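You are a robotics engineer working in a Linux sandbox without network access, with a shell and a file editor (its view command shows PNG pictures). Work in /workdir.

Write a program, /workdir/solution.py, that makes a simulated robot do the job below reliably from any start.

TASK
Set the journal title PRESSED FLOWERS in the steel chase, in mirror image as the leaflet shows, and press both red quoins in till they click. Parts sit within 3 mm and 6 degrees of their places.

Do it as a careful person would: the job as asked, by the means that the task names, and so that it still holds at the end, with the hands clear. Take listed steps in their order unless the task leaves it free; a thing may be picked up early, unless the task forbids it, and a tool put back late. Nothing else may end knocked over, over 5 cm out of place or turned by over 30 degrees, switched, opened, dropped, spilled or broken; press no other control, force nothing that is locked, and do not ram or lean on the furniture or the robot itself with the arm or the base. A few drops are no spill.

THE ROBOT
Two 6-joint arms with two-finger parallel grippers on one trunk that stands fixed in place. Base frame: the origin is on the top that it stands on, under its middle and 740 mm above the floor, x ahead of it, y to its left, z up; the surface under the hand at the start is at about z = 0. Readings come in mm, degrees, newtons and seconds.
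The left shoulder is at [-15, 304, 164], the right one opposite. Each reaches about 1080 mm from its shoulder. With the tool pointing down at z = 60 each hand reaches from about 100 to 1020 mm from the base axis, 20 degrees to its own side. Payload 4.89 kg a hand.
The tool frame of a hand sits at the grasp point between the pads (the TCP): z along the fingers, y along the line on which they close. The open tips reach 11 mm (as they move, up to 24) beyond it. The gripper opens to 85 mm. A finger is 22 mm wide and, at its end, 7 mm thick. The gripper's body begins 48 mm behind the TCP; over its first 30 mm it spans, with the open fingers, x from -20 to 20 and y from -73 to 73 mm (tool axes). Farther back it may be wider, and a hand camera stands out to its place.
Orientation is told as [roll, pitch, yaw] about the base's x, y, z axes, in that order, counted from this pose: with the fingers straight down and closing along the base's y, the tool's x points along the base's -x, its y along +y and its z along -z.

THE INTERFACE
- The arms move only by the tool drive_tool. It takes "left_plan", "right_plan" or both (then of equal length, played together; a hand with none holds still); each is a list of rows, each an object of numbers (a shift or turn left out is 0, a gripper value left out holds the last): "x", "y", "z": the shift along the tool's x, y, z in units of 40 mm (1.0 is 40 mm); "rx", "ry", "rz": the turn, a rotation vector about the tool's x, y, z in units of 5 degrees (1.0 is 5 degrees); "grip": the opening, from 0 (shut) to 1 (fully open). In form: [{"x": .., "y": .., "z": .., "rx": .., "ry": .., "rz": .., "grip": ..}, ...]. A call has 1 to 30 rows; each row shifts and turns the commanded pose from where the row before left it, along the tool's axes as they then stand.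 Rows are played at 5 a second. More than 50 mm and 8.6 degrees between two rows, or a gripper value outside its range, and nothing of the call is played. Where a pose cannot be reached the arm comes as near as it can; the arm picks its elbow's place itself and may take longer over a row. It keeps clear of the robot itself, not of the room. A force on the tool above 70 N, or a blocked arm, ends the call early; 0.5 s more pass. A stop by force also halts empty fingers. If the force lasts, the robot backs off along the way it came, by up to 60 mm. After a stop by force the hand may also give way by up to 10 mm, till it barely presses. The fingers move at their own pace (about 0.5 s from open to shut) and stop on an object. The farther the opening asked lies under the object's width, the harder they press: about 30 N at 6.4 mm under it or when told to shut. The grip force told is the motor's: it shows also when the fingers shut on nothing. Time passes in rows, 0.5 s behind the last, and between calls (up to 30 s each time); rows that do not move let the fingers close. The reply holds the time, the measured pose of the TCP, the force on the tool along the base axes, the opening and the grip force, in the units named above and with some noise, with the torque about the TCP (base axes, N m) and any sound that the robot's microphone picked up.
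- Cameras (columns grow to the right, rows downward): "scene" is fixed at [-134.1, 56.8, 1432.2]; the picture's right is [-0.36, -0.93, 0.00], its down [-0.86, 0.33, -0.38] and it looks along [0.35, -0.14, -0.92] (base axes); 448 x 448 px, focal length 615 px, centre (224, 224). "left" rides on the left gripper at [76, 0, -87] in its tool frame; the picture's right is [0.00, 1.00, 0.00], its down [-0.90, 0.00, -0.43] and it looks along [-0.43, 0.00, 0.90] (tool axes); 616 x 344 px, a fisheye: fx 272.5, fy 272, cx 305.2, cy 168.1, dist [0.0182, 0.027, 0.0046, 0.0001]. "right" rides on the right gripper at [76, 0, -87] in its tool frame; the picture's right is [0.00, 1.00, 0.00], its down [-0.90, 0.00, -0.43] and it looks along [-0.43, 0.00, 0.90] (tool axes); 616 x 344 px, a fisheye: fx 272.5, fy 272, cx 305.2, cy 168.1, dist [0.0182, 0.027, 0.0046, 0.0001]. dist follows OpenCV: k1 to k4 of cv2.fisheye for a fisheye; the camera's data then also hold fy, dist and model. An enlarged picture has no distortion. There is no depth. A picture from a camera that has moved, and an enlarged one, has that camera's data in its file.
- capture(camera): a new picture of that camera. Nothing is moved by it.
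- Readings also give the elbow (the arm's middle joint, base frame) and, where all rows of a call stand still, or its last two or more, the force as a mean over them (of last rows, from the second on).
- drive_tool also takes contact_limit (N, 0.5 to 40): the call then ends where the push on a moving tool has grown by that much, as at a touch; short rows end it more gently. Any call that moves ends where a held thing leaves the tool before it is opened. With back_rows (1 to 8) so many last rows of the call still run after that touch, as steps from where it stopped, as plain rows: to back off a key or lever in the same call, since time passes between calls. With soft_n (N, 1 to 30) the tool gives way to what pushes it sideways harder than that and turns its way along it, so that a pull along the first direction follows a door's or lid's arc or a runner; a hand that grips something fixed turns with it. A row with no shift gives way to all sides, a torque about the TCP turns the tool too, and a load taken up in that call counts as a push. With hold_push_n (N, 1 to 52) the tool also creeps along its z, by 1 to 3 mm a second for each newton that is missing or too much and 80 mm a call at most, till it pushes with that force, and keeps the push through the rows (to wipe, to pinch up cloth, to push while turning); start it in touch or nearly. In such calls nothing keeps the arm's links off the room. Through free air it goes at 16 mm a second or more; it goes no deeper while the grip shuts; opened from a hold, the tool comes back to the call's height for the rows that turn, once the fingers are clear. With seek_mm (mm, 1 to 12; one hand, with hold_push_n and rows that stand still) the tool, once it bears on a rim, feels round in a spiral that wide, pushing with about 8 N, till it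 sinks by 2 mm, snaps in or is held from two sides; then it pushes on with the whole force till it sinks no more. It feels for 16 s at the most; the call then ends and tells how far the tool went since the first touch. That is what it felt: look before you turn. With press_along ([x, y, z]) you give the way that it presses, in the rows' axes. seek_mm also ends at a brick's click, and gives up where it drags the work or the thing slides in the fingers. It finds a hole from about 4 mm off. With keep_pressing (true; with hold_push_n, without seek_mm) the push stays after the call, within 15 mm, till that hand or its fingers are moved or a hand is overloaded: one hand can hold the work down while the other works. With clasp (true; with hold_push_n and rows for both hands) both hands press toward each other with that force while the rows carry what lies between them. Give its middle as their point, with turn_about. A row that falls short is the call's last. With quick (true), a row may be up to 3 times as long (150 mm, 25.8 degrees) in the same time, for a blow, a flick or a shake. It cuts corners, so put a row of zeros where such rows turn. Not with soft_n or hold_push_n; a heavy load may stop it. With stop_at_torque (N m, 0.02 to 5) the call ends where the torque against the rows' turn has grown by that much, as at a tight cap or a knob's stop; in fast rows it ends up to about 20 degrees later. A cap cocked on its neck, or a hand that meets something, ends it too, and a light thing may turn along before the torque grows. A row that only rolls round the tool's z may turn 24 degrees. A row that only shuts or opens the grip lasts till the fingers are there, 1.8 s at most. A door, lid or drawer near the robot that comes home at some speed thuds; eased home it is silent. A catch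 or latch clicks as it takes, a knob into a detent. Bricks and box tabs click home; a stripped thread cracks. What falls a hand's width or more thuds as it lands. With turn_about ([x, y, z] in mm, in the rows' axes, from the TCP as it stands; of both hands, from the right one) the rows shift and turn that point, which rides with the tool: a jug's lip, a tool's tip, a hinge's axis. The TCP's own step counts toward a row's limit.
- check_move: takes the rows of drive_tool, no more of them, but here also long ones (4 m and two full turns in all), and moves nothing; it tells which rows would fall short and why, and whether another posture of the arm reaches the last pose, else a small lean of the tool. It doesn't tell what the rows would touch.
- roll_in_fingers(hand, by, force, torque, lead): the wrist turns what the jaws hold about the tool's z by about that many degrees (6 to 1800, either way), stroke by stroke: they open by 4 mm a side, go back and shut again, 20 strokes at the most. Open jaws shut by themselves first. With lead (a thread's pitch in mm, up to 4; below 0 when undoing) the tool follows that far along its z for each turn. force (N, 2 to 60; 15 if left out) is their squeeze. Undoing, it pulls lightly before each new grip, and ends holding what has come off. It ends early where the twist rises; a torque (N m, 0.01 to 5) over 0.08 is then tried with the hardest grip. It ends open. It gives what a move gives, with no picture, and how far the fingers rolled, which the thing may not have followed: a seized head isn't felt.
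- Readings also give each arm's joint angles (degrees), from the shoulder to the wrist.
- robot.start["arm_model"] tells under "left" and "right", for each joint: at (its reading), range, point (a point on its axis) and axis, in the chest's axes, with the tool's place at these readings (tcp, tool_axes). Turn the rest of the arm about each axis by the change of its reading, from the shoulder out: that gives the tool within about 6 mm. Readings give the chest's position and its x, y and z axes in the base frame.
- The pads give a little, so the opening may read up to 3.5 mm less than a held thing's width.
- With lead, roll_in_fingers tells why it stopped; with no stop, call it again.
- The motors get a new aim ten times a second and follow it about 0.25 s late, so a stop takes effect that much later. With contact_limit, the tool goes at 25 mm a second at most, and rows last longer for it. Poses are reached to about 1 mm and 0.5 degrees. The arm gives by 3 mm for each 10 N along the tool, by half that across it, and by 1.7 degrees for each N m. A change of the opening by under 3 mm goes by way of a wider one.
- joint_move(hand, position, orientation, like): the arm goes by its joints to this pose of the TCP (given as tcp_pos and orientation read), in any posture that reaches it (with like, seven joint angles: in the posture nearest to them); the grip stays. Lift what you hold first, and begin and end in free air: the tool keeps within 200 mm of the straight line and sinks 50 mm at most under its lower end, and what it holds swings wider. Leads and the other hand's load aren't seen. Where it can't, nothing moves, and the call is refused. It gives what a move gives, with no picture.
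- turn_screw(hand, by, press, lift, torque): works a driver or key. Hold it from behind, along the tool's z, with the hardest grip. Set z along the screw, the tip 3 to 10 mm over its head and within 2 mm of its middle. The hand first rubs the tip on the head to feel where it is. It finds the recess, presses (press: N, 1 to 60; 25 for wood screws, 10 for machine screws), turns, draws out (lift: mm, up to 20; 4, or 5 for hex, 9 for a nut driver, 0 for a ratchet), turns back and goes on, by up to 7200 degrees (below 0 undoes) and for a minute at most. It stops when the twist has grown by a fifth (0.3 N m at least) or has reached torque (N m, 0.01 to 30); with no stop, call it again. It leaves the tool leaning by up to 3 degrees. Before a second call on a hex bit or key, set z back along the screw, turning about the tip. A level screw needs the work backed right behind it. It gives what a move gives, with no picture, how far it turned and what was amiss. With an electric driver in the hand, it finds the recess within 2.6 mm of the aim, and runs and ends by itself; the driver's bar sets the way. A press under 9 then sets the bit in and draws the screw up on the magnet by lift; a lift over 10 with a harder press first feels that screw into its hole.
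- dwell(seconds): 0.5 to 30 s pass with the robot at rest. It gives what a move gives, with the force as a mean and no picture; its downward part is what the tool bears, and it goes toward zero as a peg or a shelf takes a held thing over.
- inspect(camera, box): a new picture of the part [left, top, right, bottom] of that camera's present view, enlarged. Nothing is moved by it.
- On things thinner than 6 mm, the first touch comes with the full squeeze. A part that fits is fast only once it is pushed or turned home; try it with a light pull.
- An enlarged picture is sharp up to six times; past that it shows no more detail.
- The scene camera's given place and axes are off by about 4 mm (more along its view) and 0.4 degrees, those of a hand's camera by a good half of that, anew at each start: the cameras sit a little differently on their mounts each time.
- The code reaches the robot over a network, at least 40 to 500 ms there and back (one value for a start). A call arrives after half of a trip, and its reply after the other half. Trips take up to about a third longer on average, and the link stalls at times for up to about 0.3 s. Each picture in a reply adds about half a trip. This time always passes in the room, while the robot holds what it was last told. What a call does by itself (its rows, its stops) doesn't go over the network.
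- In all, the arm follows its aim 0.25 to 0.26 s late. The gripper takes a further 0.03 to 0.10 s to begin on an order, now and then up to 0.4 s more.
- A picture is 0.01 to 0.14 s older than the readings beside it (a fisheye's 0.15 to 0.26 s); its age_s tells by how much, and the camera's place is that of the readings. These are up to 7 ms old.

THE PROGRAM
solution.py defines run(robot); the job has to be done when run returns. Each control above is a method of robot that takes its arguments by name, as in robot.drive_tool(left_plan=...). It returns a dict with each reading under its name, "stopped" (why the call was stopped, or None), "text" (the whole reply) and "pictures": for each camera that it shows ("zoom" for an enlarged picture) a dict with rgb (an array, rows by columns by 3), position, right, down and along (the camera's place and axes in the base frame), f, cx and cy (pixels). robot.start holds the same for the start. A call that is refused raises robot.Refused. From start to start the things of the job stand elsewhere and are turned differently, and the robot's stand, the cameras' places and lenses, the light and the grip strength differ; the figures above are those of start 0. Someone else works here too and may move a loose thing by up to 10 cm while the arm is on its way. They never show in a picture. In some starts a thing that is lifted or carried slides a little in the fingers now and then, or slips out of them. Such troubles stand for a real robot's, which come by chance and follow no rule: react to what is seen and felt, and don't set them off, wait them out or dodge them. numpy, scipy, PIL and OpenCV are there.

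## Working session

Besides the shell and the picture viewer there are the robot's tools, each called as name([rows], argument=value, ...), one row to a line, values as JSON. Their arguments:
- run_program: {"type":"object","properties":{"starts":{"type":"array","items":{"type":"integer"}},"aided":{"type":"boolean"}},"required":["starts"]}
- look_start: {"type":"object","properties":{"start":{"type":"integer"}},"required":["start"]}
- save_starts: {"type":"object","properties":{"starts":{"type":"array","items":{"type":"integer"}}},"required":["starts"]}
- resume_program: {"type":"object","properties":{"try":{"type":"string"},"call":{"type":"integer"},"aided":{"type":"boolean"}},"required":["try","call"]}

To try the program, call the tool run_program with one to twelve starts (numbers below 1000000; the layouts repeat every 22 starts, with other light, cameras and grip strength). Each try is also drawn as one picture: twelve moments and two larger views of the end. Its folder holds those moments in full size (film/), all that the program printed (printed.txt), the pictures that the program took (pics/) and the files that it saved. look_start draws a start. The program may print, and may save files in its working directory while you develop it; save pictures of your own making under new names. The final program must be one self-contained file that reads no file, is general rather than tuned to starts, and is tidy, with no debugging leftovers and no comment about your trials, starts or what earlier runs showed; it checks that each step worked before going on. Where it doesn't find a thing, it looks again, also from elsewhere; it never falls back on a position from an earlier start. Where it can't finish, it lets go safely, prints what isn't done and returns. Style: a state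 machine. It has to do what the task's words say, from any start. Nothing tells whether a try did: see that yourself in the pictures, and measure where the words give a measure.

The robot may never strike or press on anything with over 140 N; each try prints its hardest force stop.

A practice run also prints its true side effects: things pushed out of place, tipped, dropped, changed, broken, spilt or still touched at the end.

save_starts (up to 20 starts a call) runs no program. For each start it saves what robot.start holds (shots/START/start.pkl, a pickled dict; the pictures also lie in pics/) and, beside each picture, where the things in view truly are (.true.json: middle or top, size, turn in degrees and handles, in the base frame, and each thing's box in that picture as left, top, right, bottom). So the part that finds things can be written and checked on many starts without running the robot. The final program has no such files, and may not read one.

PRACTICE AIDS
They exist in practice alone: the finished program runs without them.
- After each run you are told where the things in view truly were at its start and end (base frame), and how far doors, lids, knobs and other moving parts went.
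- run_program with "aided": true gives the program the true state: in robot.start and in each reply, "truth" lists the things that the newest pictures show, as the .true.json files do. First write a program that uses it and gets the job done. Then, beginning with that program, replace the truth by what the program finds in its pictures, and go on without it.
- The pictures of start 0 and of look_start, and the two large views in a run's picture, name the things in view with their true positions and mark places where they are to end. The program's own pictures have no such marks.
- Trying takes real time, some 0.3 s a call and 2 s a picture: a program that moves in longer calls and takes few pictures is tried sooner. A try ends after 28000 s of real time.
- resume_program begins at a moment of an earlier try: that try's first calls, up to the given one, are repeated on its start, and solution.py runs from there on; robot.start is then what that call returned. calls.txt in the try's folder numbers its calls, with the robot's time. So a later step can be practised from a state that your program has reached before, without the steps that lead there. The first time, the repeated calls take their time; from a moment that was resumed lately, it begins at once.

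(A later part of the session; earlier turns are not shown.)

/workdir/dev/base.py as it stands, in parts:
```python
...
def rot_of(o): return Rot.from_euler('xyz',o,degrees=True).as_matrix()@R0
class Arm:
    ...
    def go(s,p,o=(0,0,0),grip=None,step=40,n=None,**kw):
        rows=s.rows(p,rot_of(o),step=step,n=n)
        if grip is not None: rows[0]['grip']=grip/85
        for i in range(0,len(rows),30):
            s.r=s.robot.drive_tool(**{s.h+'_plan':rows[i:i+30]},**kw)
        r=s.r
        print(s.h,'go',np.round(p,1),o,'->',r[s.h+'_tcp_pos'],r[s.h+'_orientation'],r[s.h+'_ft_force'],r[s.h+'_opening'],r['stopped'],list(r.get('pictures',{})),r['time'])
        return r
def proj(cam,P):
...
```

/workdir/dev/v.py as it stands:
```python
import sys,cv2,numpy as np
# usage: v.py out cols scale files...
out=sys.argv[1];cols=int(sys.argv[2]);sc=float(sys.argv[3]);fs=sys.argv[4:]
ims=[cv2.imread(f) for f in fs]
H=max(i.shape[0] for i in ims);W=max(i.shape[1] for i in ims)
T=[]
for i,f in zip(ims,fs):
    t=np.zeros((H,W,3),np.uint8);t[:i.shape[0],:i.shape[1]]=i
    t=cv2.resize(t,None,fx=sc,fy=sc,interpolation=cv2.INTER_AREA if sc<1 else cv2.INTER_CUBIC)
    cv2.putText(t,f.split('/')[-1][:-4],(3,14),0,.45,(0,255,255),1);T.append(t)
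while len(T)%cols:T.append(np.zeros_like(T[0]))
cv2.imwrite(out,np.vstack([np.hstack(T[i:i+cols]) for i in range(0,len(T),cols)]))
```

```bash
cd /workdir; R=$(ls -d runs/* | tail -1); grep -v -e '^right' -e joint -e elbow -e moment $R/printed.txt | cut -c1-170;  python3 dev/v.py dev/v.png 3 1 $R/pics/*zoom.png
```

```text
left go [300  10 100] (0, 0, -90) -> [297.9, 11.4, 99.3] [0.2, -0.1, -89.9] [-0.5, -0.1, 0.1] 85.1 None [] 3.1
  cam [297.8  87.  186.8] [ 0.0025 -0.4329 -0.9015] ['stopped', 'text', 'taken', 'truth']
  dwell [298.3, 11.7, 99.5] [0.1, -0.2, -89.7] [-0.4, 0.4, 0.2] 85.1 0.0 4.9
  cam [297.9  87.1 186.9] [ 0.0025 -0.433  -0.9014] ['stopped', 'text', 'taken', 'truth']
  dwell [298.3, 11.7, 99.5] [0.1, -0.2, -89.7] [0.3, -0.2, -0.1] 85.1 0.0 8.2
  dwell [298.3, 11.7, 99.5] [0.1, -0.2, -89.7] [-0.3, 0.3, -0.2] 85.1 0.1 14.0
  cam [297.9  87.1 186.9] [ 0.0025 -0.433  -0.9014] ['stopped', 'text', 'taken', 'truth']
left go [300.5  10.5 100.5] (0, 0, -90) -> [299.5, 11.4, 100.4] [0.0, -0.1, -89.7] [0.3, -0.3, 0.1] 85.1 None [] 15.5
left go [301.  11. 101.] (0, 0, -90) -> [300.4, 11.1, 100.6] [0.1, -0.1, -89.7] [-0.6, 0.1, 0.2] 85.1 None [] 16.5
left go [301.5  11.5 101.5] (0, 0, -90) -> [300.6, 12.1, 101.6] [0.1, -0.2, -89.7] [0.5, -0.1, -0.5] 85.1 None [] 17.5
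left go [301.  11. 101.] (0, 0, -90) -> [300.6, 12.1, 101.5] [0.1, -0.2, -89.7] [0.6, 0.6, -1.1] 85.1 None [] 18.5
left go [300.5  10.5 100.5] (0, 0, -90) -> [300.3, 11.2, 100.3] [0.1, -0.1, -89.7] [-0.1, 0.6, 0.1] 85.1 None [] 19.5
left go [300.  10. 100.] (0, 0, -90) -> [299.0, 10.4, 100.6] [0.1, -0.1, -89.7] [-0.3, -0.6, 0.1] 85.1 None [] 20.5
left go [299.5   9.5  99.5] (0, 0, -90) -> [298.8, 9.3, 99.2] [0.1, -0.1, -89.7] [0.0, 0.1, 0.6] 85.1 None [] 21.5
left go [301.5  11.5 101.5] (0, 0, -90) -> [300.4, 11.9, 102.3] [0.0, -0.2, -89.7] [0.1, 0.2, 0.4] 85.1 None [] 22.5
left go [299.5   9.5  99.5] (0, 0, -90) -> [298.9, 10.2, 101.2] [0.1, -0.1, -89.7] [-0.7, -0.6, 0.0] 85.1 None [] 23.5
left go [300  10  50] (0, 0, 0) -> [300.3, 9.1, 49.1] [0.2, -0.1, 0.0] [0.5, 0.0, -0.3] 0.4 None [] 26.8
left go [300  10  30] (0, 0, 0) -> [299.3, 9.9, 37.0] [0.2, -0.1, -0.2] [-0.4, -0.1, 0.7] 0.4 stopped in row 16 (left hand): the force on the tool changed by as much as w
time: 30.7
left_tcp_pos: [299.3, 9.9, 37.0]
left_orientation: [0.2, -0.1, -0.2]
left_ft_force: [-0.4, -0.1, 0.7]
left_opening: 0.4
left_grip_force: 18.8
  dwell [299.3, 9.9, 37.0] [0.2, -0.1, -0.2] [1.1, 0.2, 0.2] 0.4 18.4 32.0
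[298.9, 10.1, 47.1]
left go [300  10  50] (0, 0, 0) -> [299.3, 9.6, 51.1] [0.2, -0.1, -0.2] [-0.5, -0.1, 0.3] 24.0 None [] 34.5
left go [300  10  30] (0, 0, 0) -> [300.1, 9.5, 36.9] [0.2, -0.1, -0.2] [0.1, 0.0, 0.6] 24.0 stopped in row 15 (left hand): the force on the tool changed by as much as wa
time: 38.4
left_tcp_pos: [300.1, 9.5, 36.9]
left_orientation: [0.2, -0.1, -0.2]
left_ft_force: [0.1, 0.0, 0.6]
left_opening: 24.0
left_grip_force: 0.1
  dwell [300.1, 9.5, 36.9] [0.2, -0.1, -0.2] [-0.1, -0.8, 0.4] 24.0 0.0 39.6
[301.7, 8.9, 47.0]
left go [300  10  50] (0, 0, 0) -> [299.1, 11.0, 50.0] [0.2, -0.1, -0.2] [-0.7, -0.1, -0.7] 40.1 None [] 41.6
left go [300  10  30] (0, 0, 0) -> [299.8, 11.5, 35.4] [0.2, -0.1, -0.2] [0.0, 0.5, 0.8] 40.1 stopped in row 18 (left hand): the force on the tool changed by as much as w
time: 46.0
left_tcp_pos: [299.8, 11.5, 35.4]
left_orientation: [0.2, -0.1, -0.2]
left_ft_force: [0.0, 0.5, 0.8]
left_opening: 40.1
left_grip_force: 0.0
  dwell [299.8, 11.6, 35.4] [0.2, -0.1, -0.2] [0.3, -0.3, 0.8] 40.1 0.1 47.3
[298.6, 11.8, 45.1]
left go [325  10  50] (0, 0, -90) -> [326.3, 9.1, 50.5] [-0.1, 0.0, -90.3] [-0.9, 1.0, 0.5] 0.0 None [] 51.5
left go [325  10  20] (0, 0, -90) -> [326.0, 10.0, 28.0] [-0.1, 0.0, -90.1] [-0.4, -0.3, 0.0] 0.0 stopped in row 26 (left hand): the force on the tool changed by as much 
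  dwell [326.1, 10.0, 28.0] [-0.2, 0.0, -90.1] [-2.9, 0.9, 0.5] 0.0 18.6 58.6
left go [211.7  56.4  80. ] (0, 0, -101) -> [207.3, 58.5, 77.9] [0.1, -0.3, -101.1] [-0.3, -0.1, 0.1] 39.8 None [] 61.2
  cam [222.8 132.4 165.6] [-0.0844 -0.4251 -0.9012] ['stopped', 'text', 'taken', 'truth']
left go [211.7  56.4  37. ] (0, 0, -101) -> [210.6, 57.6, 35.8] [-0.2, -0.1, -101.1] [0.1, -0.1, 0.5] 39.8 None [] 63.2
  cam [225.6 131.7 123.6] [-0.0851 -0.4246 -0.9014] ['stopped', 'text', 'taken', 'truth']
left go [211.7  56.4  37. ] (0, 0, -101) -> [210.8, 57.5, 36.2] [-0.1, -0.2, -101.1] [0.8, 0.1, 0.4] 24.2 None [] 65.7
  dwell [210.8, 57.5, 36.2] [-0.1, -0.2, -101.1] [-0.5, 0.0, 0.0] 24.2 22.3 67.1
left go [211.7  56.4  75. ] (0, 0, -101) -> [211.0, 58.4, 72.2] [-0.1, -0.2, -101.1] [-0.6, -0.1, 0.0] 24.2 None [] 68.1
  cam [225.2 132.3 159.5] [-0.0846 -0.4252 -0.9012] ['stopped', 'text', 'taken', 'truth']
left go [325. -51.  75.] (0, 0, -90) -> [325.3, -53.9, 72.3] [0.1, -0.2, -90.2] [-0.5, 0.2, 0.2] 24.2 None [] 70.7
left go [325. -51.  55.] (0, 0, -90) -> [325.5, -52.3, 51.8] [0.1, -0.2, -90.2] [-0.6, 0.2, 0.2] 24.2 None [] 71.7
  cam [325.4  23.2 139.5] [-8.000e-04 -4.344e-01 -9.007e-01] ['stopped', 'text', 'taken', 'truth']
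left go [325. -51.  36.] (0, 0, -90) -> [324.7, -51.9, 40.1] [0.3, -0.3, -90.2] [0.4, -0.4, 0.5] 24.2 stopped in row 14 (left hand): the force on the tool changed by as m
  dwell [324.7, -51.8, 40.1] [0.1, -0.2, -90.1] [2.9, 0.0, -0.5] 24.2 22.4 77.3
[324.6, -51.6, 40.8] [3.6, 0.1, -0.7]
left go [324.6 -57.6  40.8] (0, 0, -90) -> [324.2, -53.5, 40.9] [0.4, 0.1, -90.0] [0.1, 1.0, -0.3] 24.2 stopped in row 8 (left hand): the force on the tool changed by as 
  dwell [324.2, -53.6, 40.9] [0.3, 0.1, -90.0] [-0.6, -0.5, -0.3] 24.2 22.6 82.1
  cam [323.6  21.5 128.7] [ 0.0051 -0.4287 -0.9035] ['stopped', 'text', 'taken', 'truth']
time: 84.4
left_tcp_pos: [323.8, -53.5, 40.9]
left_orientation: [-0.2, 0.2, -90.0]
left_ft_force: [0.4, 0.4, -0.4]
left_mean force: [0.19, 0.05, -0.13]
left_opening: 34.0
left_grip_force: 0.1
left go [323.8 -53.5  80.9] (0, 0, -90) -> [323.6, -53.5, 81.5] [0.0, 0.1, -90.0] [-0.8, 0.0, -0.2] 34.0 None [] 85.7
  cam [323.6  21.9 169. ] [-7.000e-04 -4.291e-01 -9.033e-01] ['stopped', 'text', 'taken', 'truth']
```

View /workdir/dev/v.png

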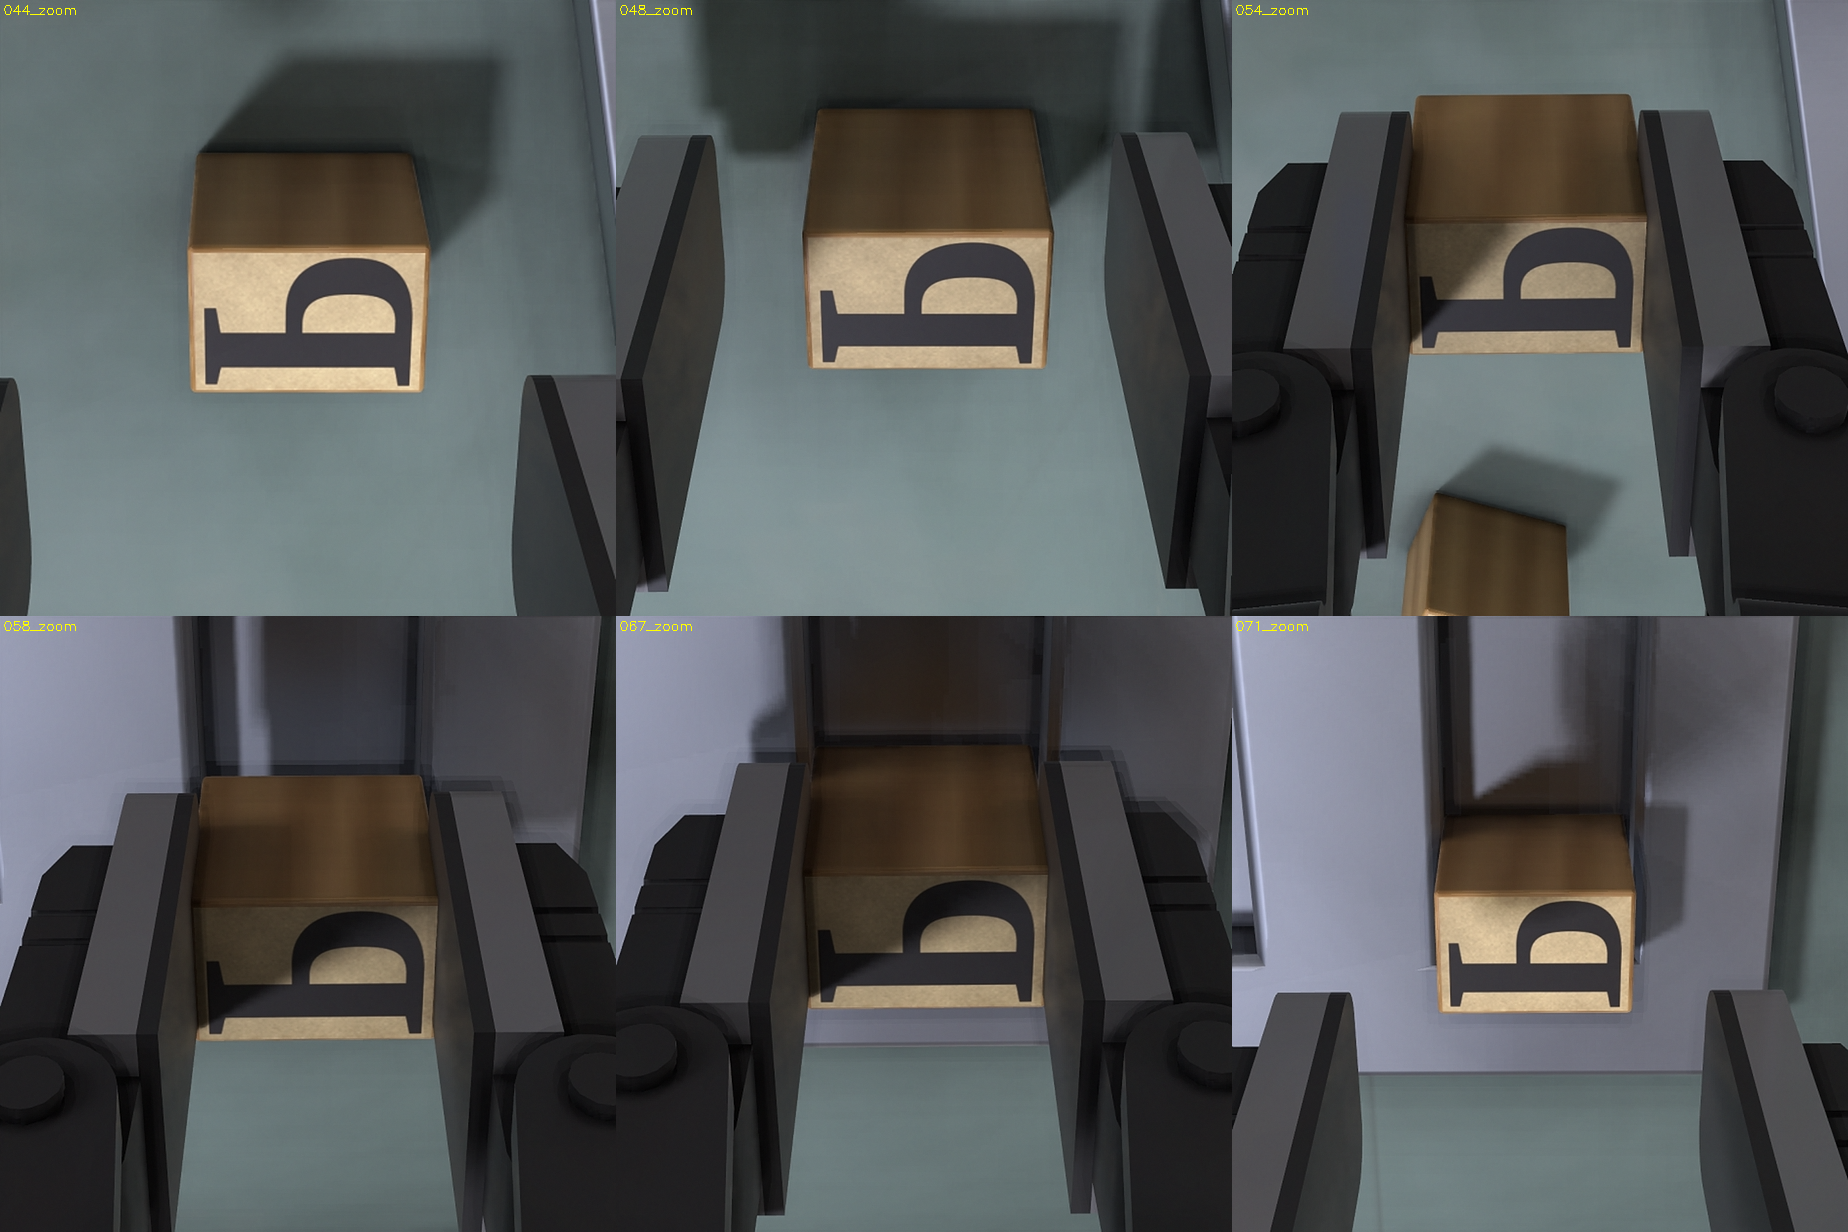

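```bash
cd /workdir; cat > dev/kin.py <<'E'
import numpy as np, cv2
from scipy.spatial.transform import Rotation
DOWN = np.diag([-1.0, 1.0, -1.0])
def axes_of(pose):
    return Rotation.from_euler("xyz", np.asarray(pose)[..., 3:], degrees=True).as_matrix() @ DOWN
def ik(side, poses, base=np.array([60.,420,164])):
    poses=np.atleast_2d(np.asarray(poses,float))*[1,side,1,side,1,side]
    R=axes_of(poses); z=R[:,:,2]
    W=poses[:,:3]-242*z-base
    rho=np.hypot(W[:,0],W[:,1])
    h=np.arctan2(W[:,1],W[:,0])+np.arcsin(np.clip(134/rho,-1,1))
    f=np.c_[np.cos(h),np.sin(h),0*h]; r=np.c_[np.sin(h),-np.cos(h),0*h]
    d=np.cross(r,z); d/=np.linalg.norm(d,axis=1)[:,None]
    P=W-100*d
    a=(P*f).sum(1); b=P[:,2]; L=np.hypot(a,b)
    q4=np.arccos(np.clip((L*L-425**2-392**2)/(2*425*392),-1,1))
    q2=np.arctan2(a,b)-np.arctan2(392*np.sin(q4),425+392*np.cos(q4))
    q5=q2+q4+np.pi/2-np.arctan2((d*f).sum(1),d[:,2])
    q6=np.arccos((z*r).sum(1))
    x=-R[:,:,0]
    q7=np.arctan2((np.cross(d,x)*-z).sum(1),(d*x).sum(1))
    return np.degrees(np.c_[-h,q2,q4,q5,q6,q7])
if __name__=='__main__':
    import pickle
    for tag,r,c in pickle.load(open('runs/005_start7/look7.pkl','rb'))[::3]:
        print(np.round(ik(1,r['left_tcp_pos']+r['left_orientation'])[0],1),r['left_joint angles'])
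    print(np.round(ik(-1,r['right_tcp_pos']+r['right_orientation'])[0],1),r['right_joint angles'])
E
python3 dev/kin.py
cat dev/base.py > solution.py; cat >> solution.py <<'E'
def run(robot):
    st=robot.start
    L=Arm(robot,'left',st);Rr=Arm(robot,'right',st)
    log=[]
    sc=st['pictures']['scene']
    def zoom(cam,c,P,h):
        u,v=proj(c,np.array(P,float))[0];H,W=c['rgb'].shape[:2]
        b=[int(max(0,u-h)),int(max(0,v-h)),int(min(W,u+h)),int(min(H,v+h))]
        z=robot.inspect(camera=cam,box=b);log.append(z['pictures']['zoom'])
        for t in z.get('truth',[]):
            if 'letter' not in t['name']: print(t)
    t=time.time()
    L.go([450,0,300]);L.go([330,250,150],(0,0,90),grip=36);zoom('scene',sc,(330,250,210),110)
    L.go([330,250,150],(0,0,0));zoom('scene',sc,(330,250,210),110)
    L.go([330,350,260],(0,0,0),grip=85)
    Rr.go([400,-250,250],(10,20,40));print(Rr.r['right_joint angles'])
    for o,p in (((0,0,180-20),(200,-100,120)),((0,-30,180-20),(200,-100,150))):
        Rr.go([300,-150,200],(0,0,80));Rr.go(p,o);log.append(robot.capture(camera='right')['pictures']['right'])
    Rr.go([300,-150,200],(0,0,80));Rr.go([280,-120,100],(0,0,0));c=robot.capture(camera='right')['pictures']['right'];zoom('right',c,(300,-100,10),100)
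    pickle.dump(log,open('look.pkl','wb'))
    for tgt in ([0,0,150],[40,0,100],[70,0,40],[100,0,40],[130,0,40],[40,-60,40],[40,-100,40],[0,-60,300]):
        p0,R=Rr.p.copy(),Rr.R.copy();R2=rot_of((0,0,170))
        rows=Rr.rows([200,-50,200],rot_of((0,0,90)),n=1)+Rr.rows([tgt[0],tgt[1],200],R2,n=1)+Rr.rows(tgt,R2,n=1)
        Rr.p,Rr.R=p0,R
        r=robot.check_move(right_plan=rows); print(tgt,r['text'][:130])
    print('real',time.time()-t)
E
```

```text
[ 41.7  18.2  90.6 108.7  90.1  41.7] [41.7, 18.2, 0.0, 90.6, 108.8, 90.1, 41.7]
[ 41.7  22.2  97.4 119.5  90.   41.7] [41.7, 22.2, 0.0, 97.3, 119.5, 90.0, 41.7]
[ 42.4  22.  106.7 128.6  90.   12.2] [42.4, 22.0, 0.0, 106.8, 128.7, 90.0, 12.3]
[ 34.3  -4.3 130.4 137.7  73.3 125.9] [34.3, -4.3, 0.0, 130.4, 137.7, 73.3, 125.8]
[ 50.   11.6 105.2 101.1 102.8 -38.1] [50.0, 11.5, 0.0, 105.2, 101.1, 102.8, -38.1]
[ 30.5   2.4 134.8 137.2  89.9 120.5] [30.5, 2.3, 0.0, 134.8, 137.2, 89.9, 120.6]
[ 39.4  10.4 125.4 135.7  89.9 -50.8] [39.4, 10.4, 0.0, 125.4, 135.7, 89.9, -50.8]
[-10.7   8.8  96.4 105.2  90.  -10.7] [-10.7, 8.8, 0.0, 96.4, 105.2, 90.0, -10.7]
```

run_program(starts=[11], aided=true)

```text
start 11: the program ran to its end; ended at 29 s after 25 calls; force stops 0; side effects: none; picture: runs/007_start11/film.png
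truly, at the start (base frame, mm): steel chase middle [300.0, 10.0, 7.0], turned -90.0 degrees; letter p block middle [441.0, 98.0, 12.0], turned -150.0 degrees; letter r block middle [431.0, -204.0, 12.0], turned -27.0 degrees; letter e block middle [406.0, -78.0, 12.0], turned 140.0 degrees; letter s block middle [320.0, -152.0, 12.0], turned 95.0 degrees; letter s block middle [351.0, -412.0, 12.0], turned 130.0 degrees; letter e block middle [225.0, 291.0, 18.0], turned 88.0 degrees; letter d block middle [445.0, 156.0, 12.0], turned -175.0 degrees; wide spacer block middle [237.0, -131.0, 10.0], turned 176.0 degrees; letter f block middle [407.0, 30.0, 12.0], turned -45.0 degrees; letter l block middle [207.0, 72.0, 12.0], turned -10.0 degrees; letter o block middle [374.0, 133.0, 12.0], turned 47.0 degrees; letter w block middle [257.0, -222.0, 18.0], turned -60.0 degrees; letter e block middle [442.0, 232.0, 12.0], turned 152.0 degrees; letter r block middle [151.0, 22.0, 12.0], turned 72.0 degrees; letter s block middle [448.0, -268.0, 12.0], turned -125.0 degrees
truly, at the end (base frame, mm): steel chase middle [300.0, 10.0, 7.0], turned -90.0 degrees; letter p block middle [441.0, 98.0, 12.0], turned -150.0 degrees; letter r block middle [431.0, -204.0, 12.0], turned -27.0 degrees; letter e block middle [406.0, -78.0, 12.0], turned 140.0 degrees; letter s block middle [320.0, -152.0, 12.0], turned 95.0 degrees; letter s block middle [351.0, -412.0, 12.0], turned 130.0 degrees; letter e block middle [225.0, 291.0, 18.0], turned 88.0 degrees; letter d block middle [445.0, 156.0, 12.0], turned -175.0 degrees; wide spacer block middle [237.0, -131.0, 10.0], turned 176.0 degrees; letter f block middle [407.0, 30.0, 12.0], turned -45.0 degrees; letter l block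 middle [207.0, 72.0, 12.0], turned -10.0 degrees; letter o block middle [374.0, 133.0, 12.0], turned 47.0 degrees; letter w block middle [257.0, -222.0, 18.0], turned -60.0 degrees; letter e block middle [442.0, 232.0, 12.0], turned 152.0 degrees; letter r block middle [151.0, 22.0, 12.0], turned 72.0 degrees; letter s block middle [448.0, -268.0, 12.0], turned -125.0 degrees
0], 'size': [190.0, 112.0, 13.0], 'yaw': -90.0, 'tilt': 0, 'foot_top_z': [0.0, 13.0]}
{'name': 'wide spacer block', 'centre': [237.0, -131.0, 10.0], 'size': [18.0, 24.0, 20.0], 'yaw': 176.0, 'tilt': 0, 'foot_top_z': [0.0, 20.0]}
left go [330 250 150] (0, 0, 0) -> [329.6, 249.0, 150.1] [0.0, -0.1, -0.2] [0.1, -1.0, 0.6] 36.3 None [] 7.3
{'name': 'steel chase', 'centre': [300.0, 10.0, 7.0], 'size': [190.0, 112.0, 13.0], 'yaw': -90.0, 'tilt': 0, 'foot_top_z': [0.0, 13.0]}
{'name': 'wide spacer block', 'centre': [237.0, -131.0, 10.0], 'size': [18.0, 24.0, 20.0], 'yaw': 176.0, 'tilt': 0, 'foot_top_z': [0.0, 20.0]}
left go [330 350 260] (0, 0, 0) -> [328.2, 350.6, 258.5] [-0.2, -0.2, -0.2] [-0.4, -0.4, 0.2] 85.2 None [] 8.8
right go [ 400 -250  250] (10, 20, 40) -> [399.5, -248.7, 248.3] [9.8, 20.0, 40.0] [-0.3, -1.0, 0.2] 85.3 None [] 11.4
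[7.6, -3.7, 0.0, 105.1, 79.4, 92.1, -30.3]
right go [ 300 -150  200] (0, 0, 80) -> [299.4, -149.1, 200.3] [0.1, 0.0, 80.0] [0.6, -0.4, -0.2] 85.3 None [] 13.6
right go [ 200 -100  120] (0, 0, 160) -> [199.0, -100.5, 119.2] [0.3, 0.1, 160.0] [0.4, 0.4, 0.3] 85.3 None [] 16.4
right go [ 300 -150  200] (0, 0, 80) -> [298.8, -151.5, 199.6] [0.0, -0.1, 80.0] [0.0, -0.6, 0.4] 85.3 None [] 19.3
right go [ 200 -100  150] (0, -30, 160) -> [199.0, -101.0, 151.9] [-0.1, -30.2, 160.1] [0.7, 0.3, 0.2] 85.3 None [] 22.3
right go [ 300 -150  200] (0, 0, 80) -> [300.1, -150.0, 199.0] [0.0, 0.0, 79.9] [0.6, -0.1, 0.1] 85.3 None [] 25.4
right go [ 280 -120  100] (0, 0, 0) -> [279.0, -120.6, 100.4] [-0.1, 0.1, 0.0] [-0.8, 0.6, 0.2] 85.3 None [] 28.3
{'name': 'steel chase', 'centre': [300.0, 10.0, 7.0], 'size': [190.0, 112.0, 13.0], 'yaw': -90.0, 'tilt': 0, 'foot_top_z': [0.0, 13.0]}
{'name': 'wide spacer block', 'centre': [237.0, -131.0, 10.0], 'size': [18.0, 24.0, 20.0], 'yaw': 176.0, 'tilt': 0, 'foot_top_z': [0.0, 20.0]}
[0, 0, 150] right hand would fall short: row 2, 3 (row 2: the arm would meet the robot's body; short by 32.0 mm and 13.0 degrees; no clear pos
[40, 0, 100] right hand would fall short: row 3 (row 3: the arm would meet the robot's body; short by 58.0 mm and 0.0 degrees; no clear posture
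[70, 0, 40] every row is in reach
[100, 0, 40] every row is in reach
[130, 0, 40] every row is in reach
[40, -60, 40] right hand would fall short: row 3 (row 3: the arm would meet the robot's body; short by 18.0 mm and 0.0 degrees; no clear posture
[40, -100, 40] every row is in reach
[0, -60, 300] every row is in reach
real 35.162277936935425
```

```bash
cd /workdir; R=$(ls -d runs/* | tail -1); grep -e name -e go $R/printed.txt | cut -c1-200 | head -30;  python3 dev/v.py dev/v.png 3 1 $R/pics/*zoom.png $(ls $R/pics/*right.png | tail -3)
```

```text
left go [450   0 300] (0, 0, 0) -> [448.4, 2.6, 300.0] [0.0, -0.2, 0.1] [0.5, -0.4, 0.3] 85.2 None [] 1.2
left go [330 250 150] (0, 0, 90) -> [329.9, 247.7, 150.6] [-0.1, 0.4, 90.2] [-0.2, -0.7, -0.2] 36.3 None [] 4.2
{'name': 'steel chase', 'centre': [300.0, 10.0, 7.0], 'size': [190.0, 112.0, 13.0], 'yaw': -90.0, 'tilt': 0, 'foot_top_z': [0.0, 13.0]}
{'name': 'wide spacer block', 'centre': [237.0, -131.0, 10.0], 'size': [18.0, 24.0, 20.0], 'yaw': 176.0, 'tilt': 0, 'foot_top_z': [0.0, 20.0]}
left go [330 250 150] (0, 0, 0) -> [329.6, 249.0, 150.1] [0.0, -0.1, -0.2] [0.1, -1.0, 0.6] 36.3 None [] 7.3
{'name': 'steel chase', 'centre': [300.0, 10.0, 7.0], 'size': [190.0, 112.0, 13.0], 'yaw': -90.0, 'tilt': 0, 'foot_top_z': [0.0, 13.0]}
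{'name': 'wide spacer block', 'centre': [237.0, -131.0, 10.0], 'size': [18.0, 24.0, 20.0], 'yaw': 176.0, 'tilt': 0, 'foot_top_z': [0.0, 20.0]}
left go [330 350 260] (0, 0, 0) -> [328.2, 350.6, 258.5] [-0.2, -0.2, -0.2] [-0.4, -0.4, 0.2] 85.2 None [] 8.8
right go [ 400 -250  250] (10, 20, 40) -> [399.5, -248.7, 248.3] [9.8, 20.0, 40.0] [-0.3, -1.0, 0.2] 85.3 None [] 11.4
right go [ 300 -150  200] (0, 0, 80) -> [299.4, -149.1, 200.3] [0.1, 0.0, 80.0] [0.6, -0.4, -0.2] 85.3 None [] 13.6
right go [ 200 -100  120] (0, 0, 160) -> [199.0, -100.5, 119.2] [0.3, 0.1, 160.0] [0.4, 0.4, 0.3] 85.3 None [] 16.4
right go [ 300 -150  200] (0, 0, 80) -> [298.8, -151.5, 199.6] [0.0, -0.1, 80.0] [0.0, -0.6, 0.4] 85.3 None [] 19.3
right go [ 200 -100  150] (0, -30, 160) -> [199.0, -101.0, 151.9] [-0.1, -30.2, 160.1] [0.7, 0.3, 0.2] 85.3 None [] 22.3
right go [ 300 -150  200] (0, 0, 80) -> [300.1, -150.0, 199.0] [0.0, 0.0, 79.9] [0.6, -0.1, 0.1] 85.3 None [] 25.4
right go [ 280 -120  100] (0, 0, 0) -> [279.0, -120.6, 100.4] [-0.1, 0.1, 0.0] [-0.8, 0.6, 0.2] 85.3 None [] 28.3
{'name': 'steel chase', 'centre': [300.0, 10.0, 7.0], 'size': [190.0, 112.0, 13.0], 'yaw': -90.0, 'tilt': 0, 'foot_top_z': [0.0, 13.0]}
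{'name': 'wide spacer block', 'centre': [237.0, -131.0, 10.0], 'size': [18.0, 24.0, 20.0], 'yaw': 176.0, 'tilt': 0, 'foot_top_z': [0.0, 20.0]}
```

View /workdir/dev/v.png

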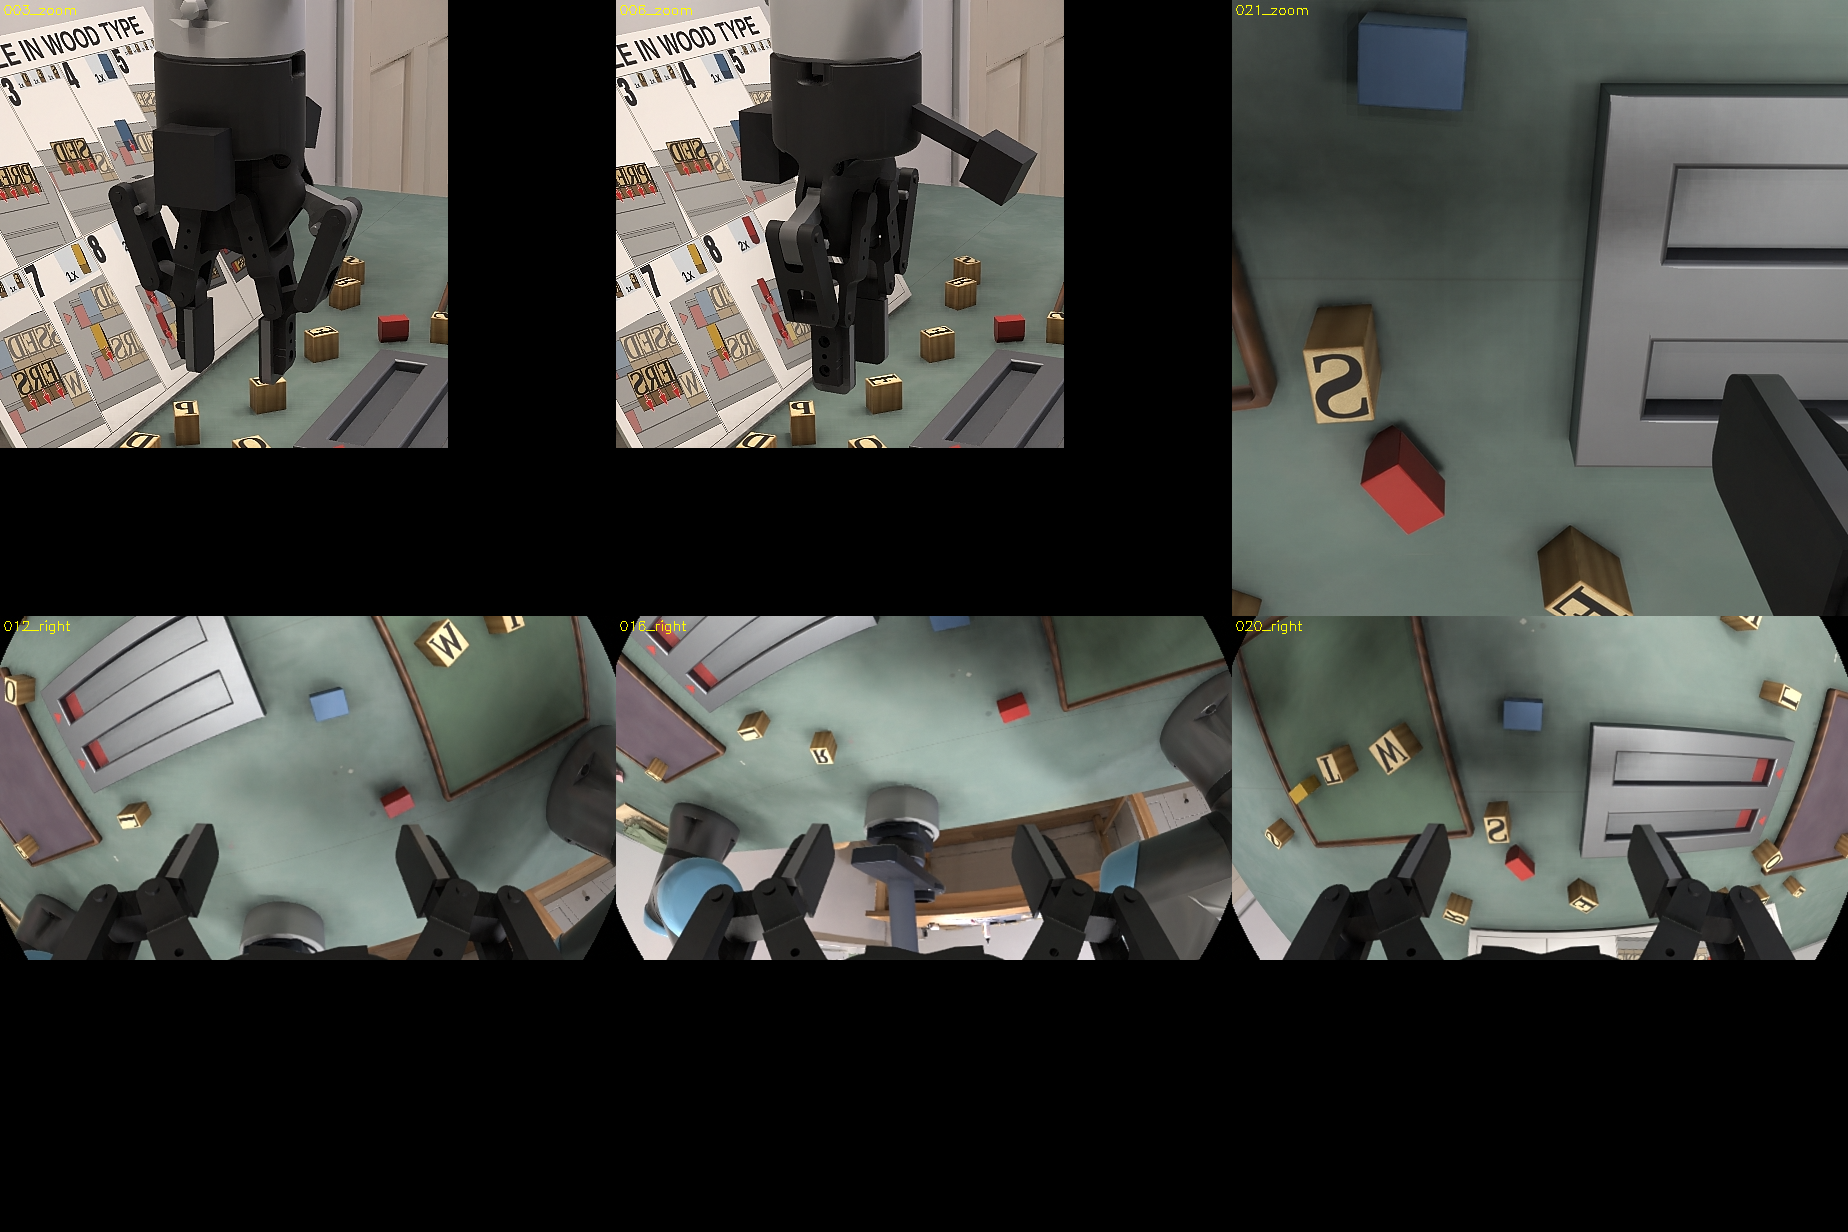

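```bash
cd /workdir; cat > dev/m2.py <<'E'
import sys; sys.path.insert(0,'dev')
from base import *
log=pickle.load(open('runs/007_start11/look.pkl','rb'))
def plane(cam,o,ex,ey,xs,ys):
    X,Y=np.meshgrid(xs,ys)
    P=np.array(o,float)+X.reshape(-1,1)*np.array(ex)+Y.reshape(-1,1)*np.array(ey)
    uv=proj(cam,P).astype(np.float32).reshape(X.shape+(2,))
    return cv2.remap(cam['rgb'],uv[...,0],uv[...,1],cv2.INTER_CUBIC)[:,:,::-1].copy()
out=[]
for c,o in zip(log[:2],([329.9,247.7,150.6],[329.6,249,150.1])):
    im=plane(c,o,(-1,0,0),(0,0,1),np.arange(-110,110,1/2.5),np.arange(170,-40,-1/2.5))
    im=(255*(im/255.)**.5).astype(np.uint8)
    for x in range(-100,101,20): cv2.line(im,(int((x+110)*2.5),0),(int((x+110)*2.5),600),(0,255,255) if x else (0,0,255),1)
    for y in range(-20,161,20): cv2.line(im,(0,int((170-y)*2.5)),(600,int((170-y)*2.5)),(0,255,255) if y else (0,0,255),1)
    out.append(im)
c=log[3]
im=plane(c,(0,0,0),(0,1,0),(0,0,1),np.arange(-110,110,1/2.5),np.arange(170,-40,-1/2.5))
d=pickle.load(open('shots/13/start.pkl','rb'))['pictures']['scene']
im=plane(d,(0,0,0),(1,0,0),(0,0,1),np.arange(-220,220,1/1.25),np.arange(400,-20,-1/1.25))
for x in range(-200,201,50): cv2.line(im,(int((x+220)*1.25),0),(int((x+220)*1.25),600),(0,255,255) if x else (0,0,255),1)
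for y in range(0,401,50): cv2.line(im,(0,int((400-y)*1.25)),(600,int((400-y)*1.25)),(0,255,255) if y else (0,0,255),1)
out.append(im)
cv2.imwrite('dev/v.png',np.hstack(out))
# triangulate plate front corners from hand picks in the overhead views
def ray(c,u,v): 
    d=c['along']+c['right']*(u-c['cx'])/c['f']+c['down']*(v-c['cy'])/c['f'];return d/np.linalg.norm(d)
def tri(obs):
    A=np.zeros((3,3));b=np.zeros(3)
    for s,u,v in obs:
        c=pickle.load(open(f'shots/{s}/start.pkl','rb'))['pictures']['scene'];d=ray(c,u/1.5,v/1.5);M=np.eye(3)-np.outer(d,d);A+=M;b+=M@c['position']
    return np.round(np.linalg.solve(A,b))
print('plate L',tri([(0,307,557),(2,1533-1344,481),(18,232,481),(9,350,1187-672),(19,1003-672,598)]),'R',tri([(0,343,545),(2,1564-1344,497),(18,272,481),(9,388,1172-672),(19,1035-672,578)]))
print('leaf7/11 BL',tri([(7,860-672,294),(11,1480-1344,1175-672)]),'BR',tri([(7,1099-672,243),(11,1667-1344,1025-672)]),'TR',tri([(7,1093-672,74),(11,1553-1344,810-672)]))
def hit(s,u,v,z=0):
    c=pickle.load(open(f'shots/{s}/start.pkl','rb'))['pictures']['scene'];d=ray(c,u/1.5,v/1.5);return np.round(c['position']+d*(z-c['position'][2])/d[2])[:2]
for s,a,b in ((0,(149,367),(381,281)),(1,(824-672,233),(1064-672,226)),(2,(1574-1344,235),(1787-1344,339)),(3,(147,995-672),(359,922-672)),(4,(829-672,977-672),(1060-672,887-672)),(7,(860-672,294),(1099-672,243)),(9,(88,1040-672),(347,934-672)),(10,(773-672,997-672),(1014-672,934-672)),(14,(1490-1344,289),(1790-1344,252)),(15,(262,850-672),(490,873-672)),(16,(794-672,1038-672),(1040-672,985-672)),(18,(126,238),(379,232)),(19,(748-672,463),(968-672,318)),(20,(1493-1344,272),(1717-1344,243)),(21,(132,936-672),(363,895-672))):
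    print(s,hit(s,*a,3),hit(s,*b,3))
print('table',hit(0,540,115),hit(18,625,115),hit(18,660,600),hit(18,0,610),hit(14,1900-1344,110),hit(15,200,740-672),hit(15,0,1170-672))
E
python3 dev/m2.py; grep -h -A3 narrow shots/13/pics/*scene.true.json | grep -o '{"name": "narrow[^}]*}'; grep -o '{"name": "letter s block", "centre": .443[^}]*}' shots/8/pics/*scene.true.json
```

```text
plate L [ 73.  25. 117.] R [ 71. -27. 108.]
leaf7/11 BL [479. 216.   2.] BR [ 479. -200.    1.] TR [ 626. -198.  264.]
0 [474. 152.] [ 482. -265.]
1 [476. 271.] [ 482. -151.]
2 [463. 217.] [ 465. -201.]
3 [477. 280.] [ 478. -143.]
4 [464. 143.] [ 490. -279.]
7 [480. 217.] [ 485. -199.]
9 [476. 253.] [ 452. -173.]
10 [439. 339.] [447. -82.]
14 [436. 279.] [ 453. -145.]
15 [482. 312.] [ 480. -109.]
16 [482. 265.] [ 484. -155.]
18 [488. 222.] [ 482. -200.]
19 [477. 222.] [ 475. -195.]
20 [483. 213.] [ 474. -207.]
21 [476. 314.] [ 478. -100.]
table [ 693. -671.] [ 685. -643.] [-113. -583.] [-88. 389.] [ 676. -347.] [692. 457.] [-133.  687.]
{"name": "narrow spacer block", "centre": [160.0, -212.0, 10.0], "size": [12.0, 24.0, 20.0], "yaw": -142.0, "tilt": 0, "foot_top_z": [0.0, 20.0]}
{"name": "letter s block", "centre": [443.0, -328.0, 8.0], "size": [16.0, 24.0, 23.0], "yaw": 34.0, "tilt": 90, "foot_top_z": [0.0, 16.0], "box": [231, 188, 243, 199]}
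```

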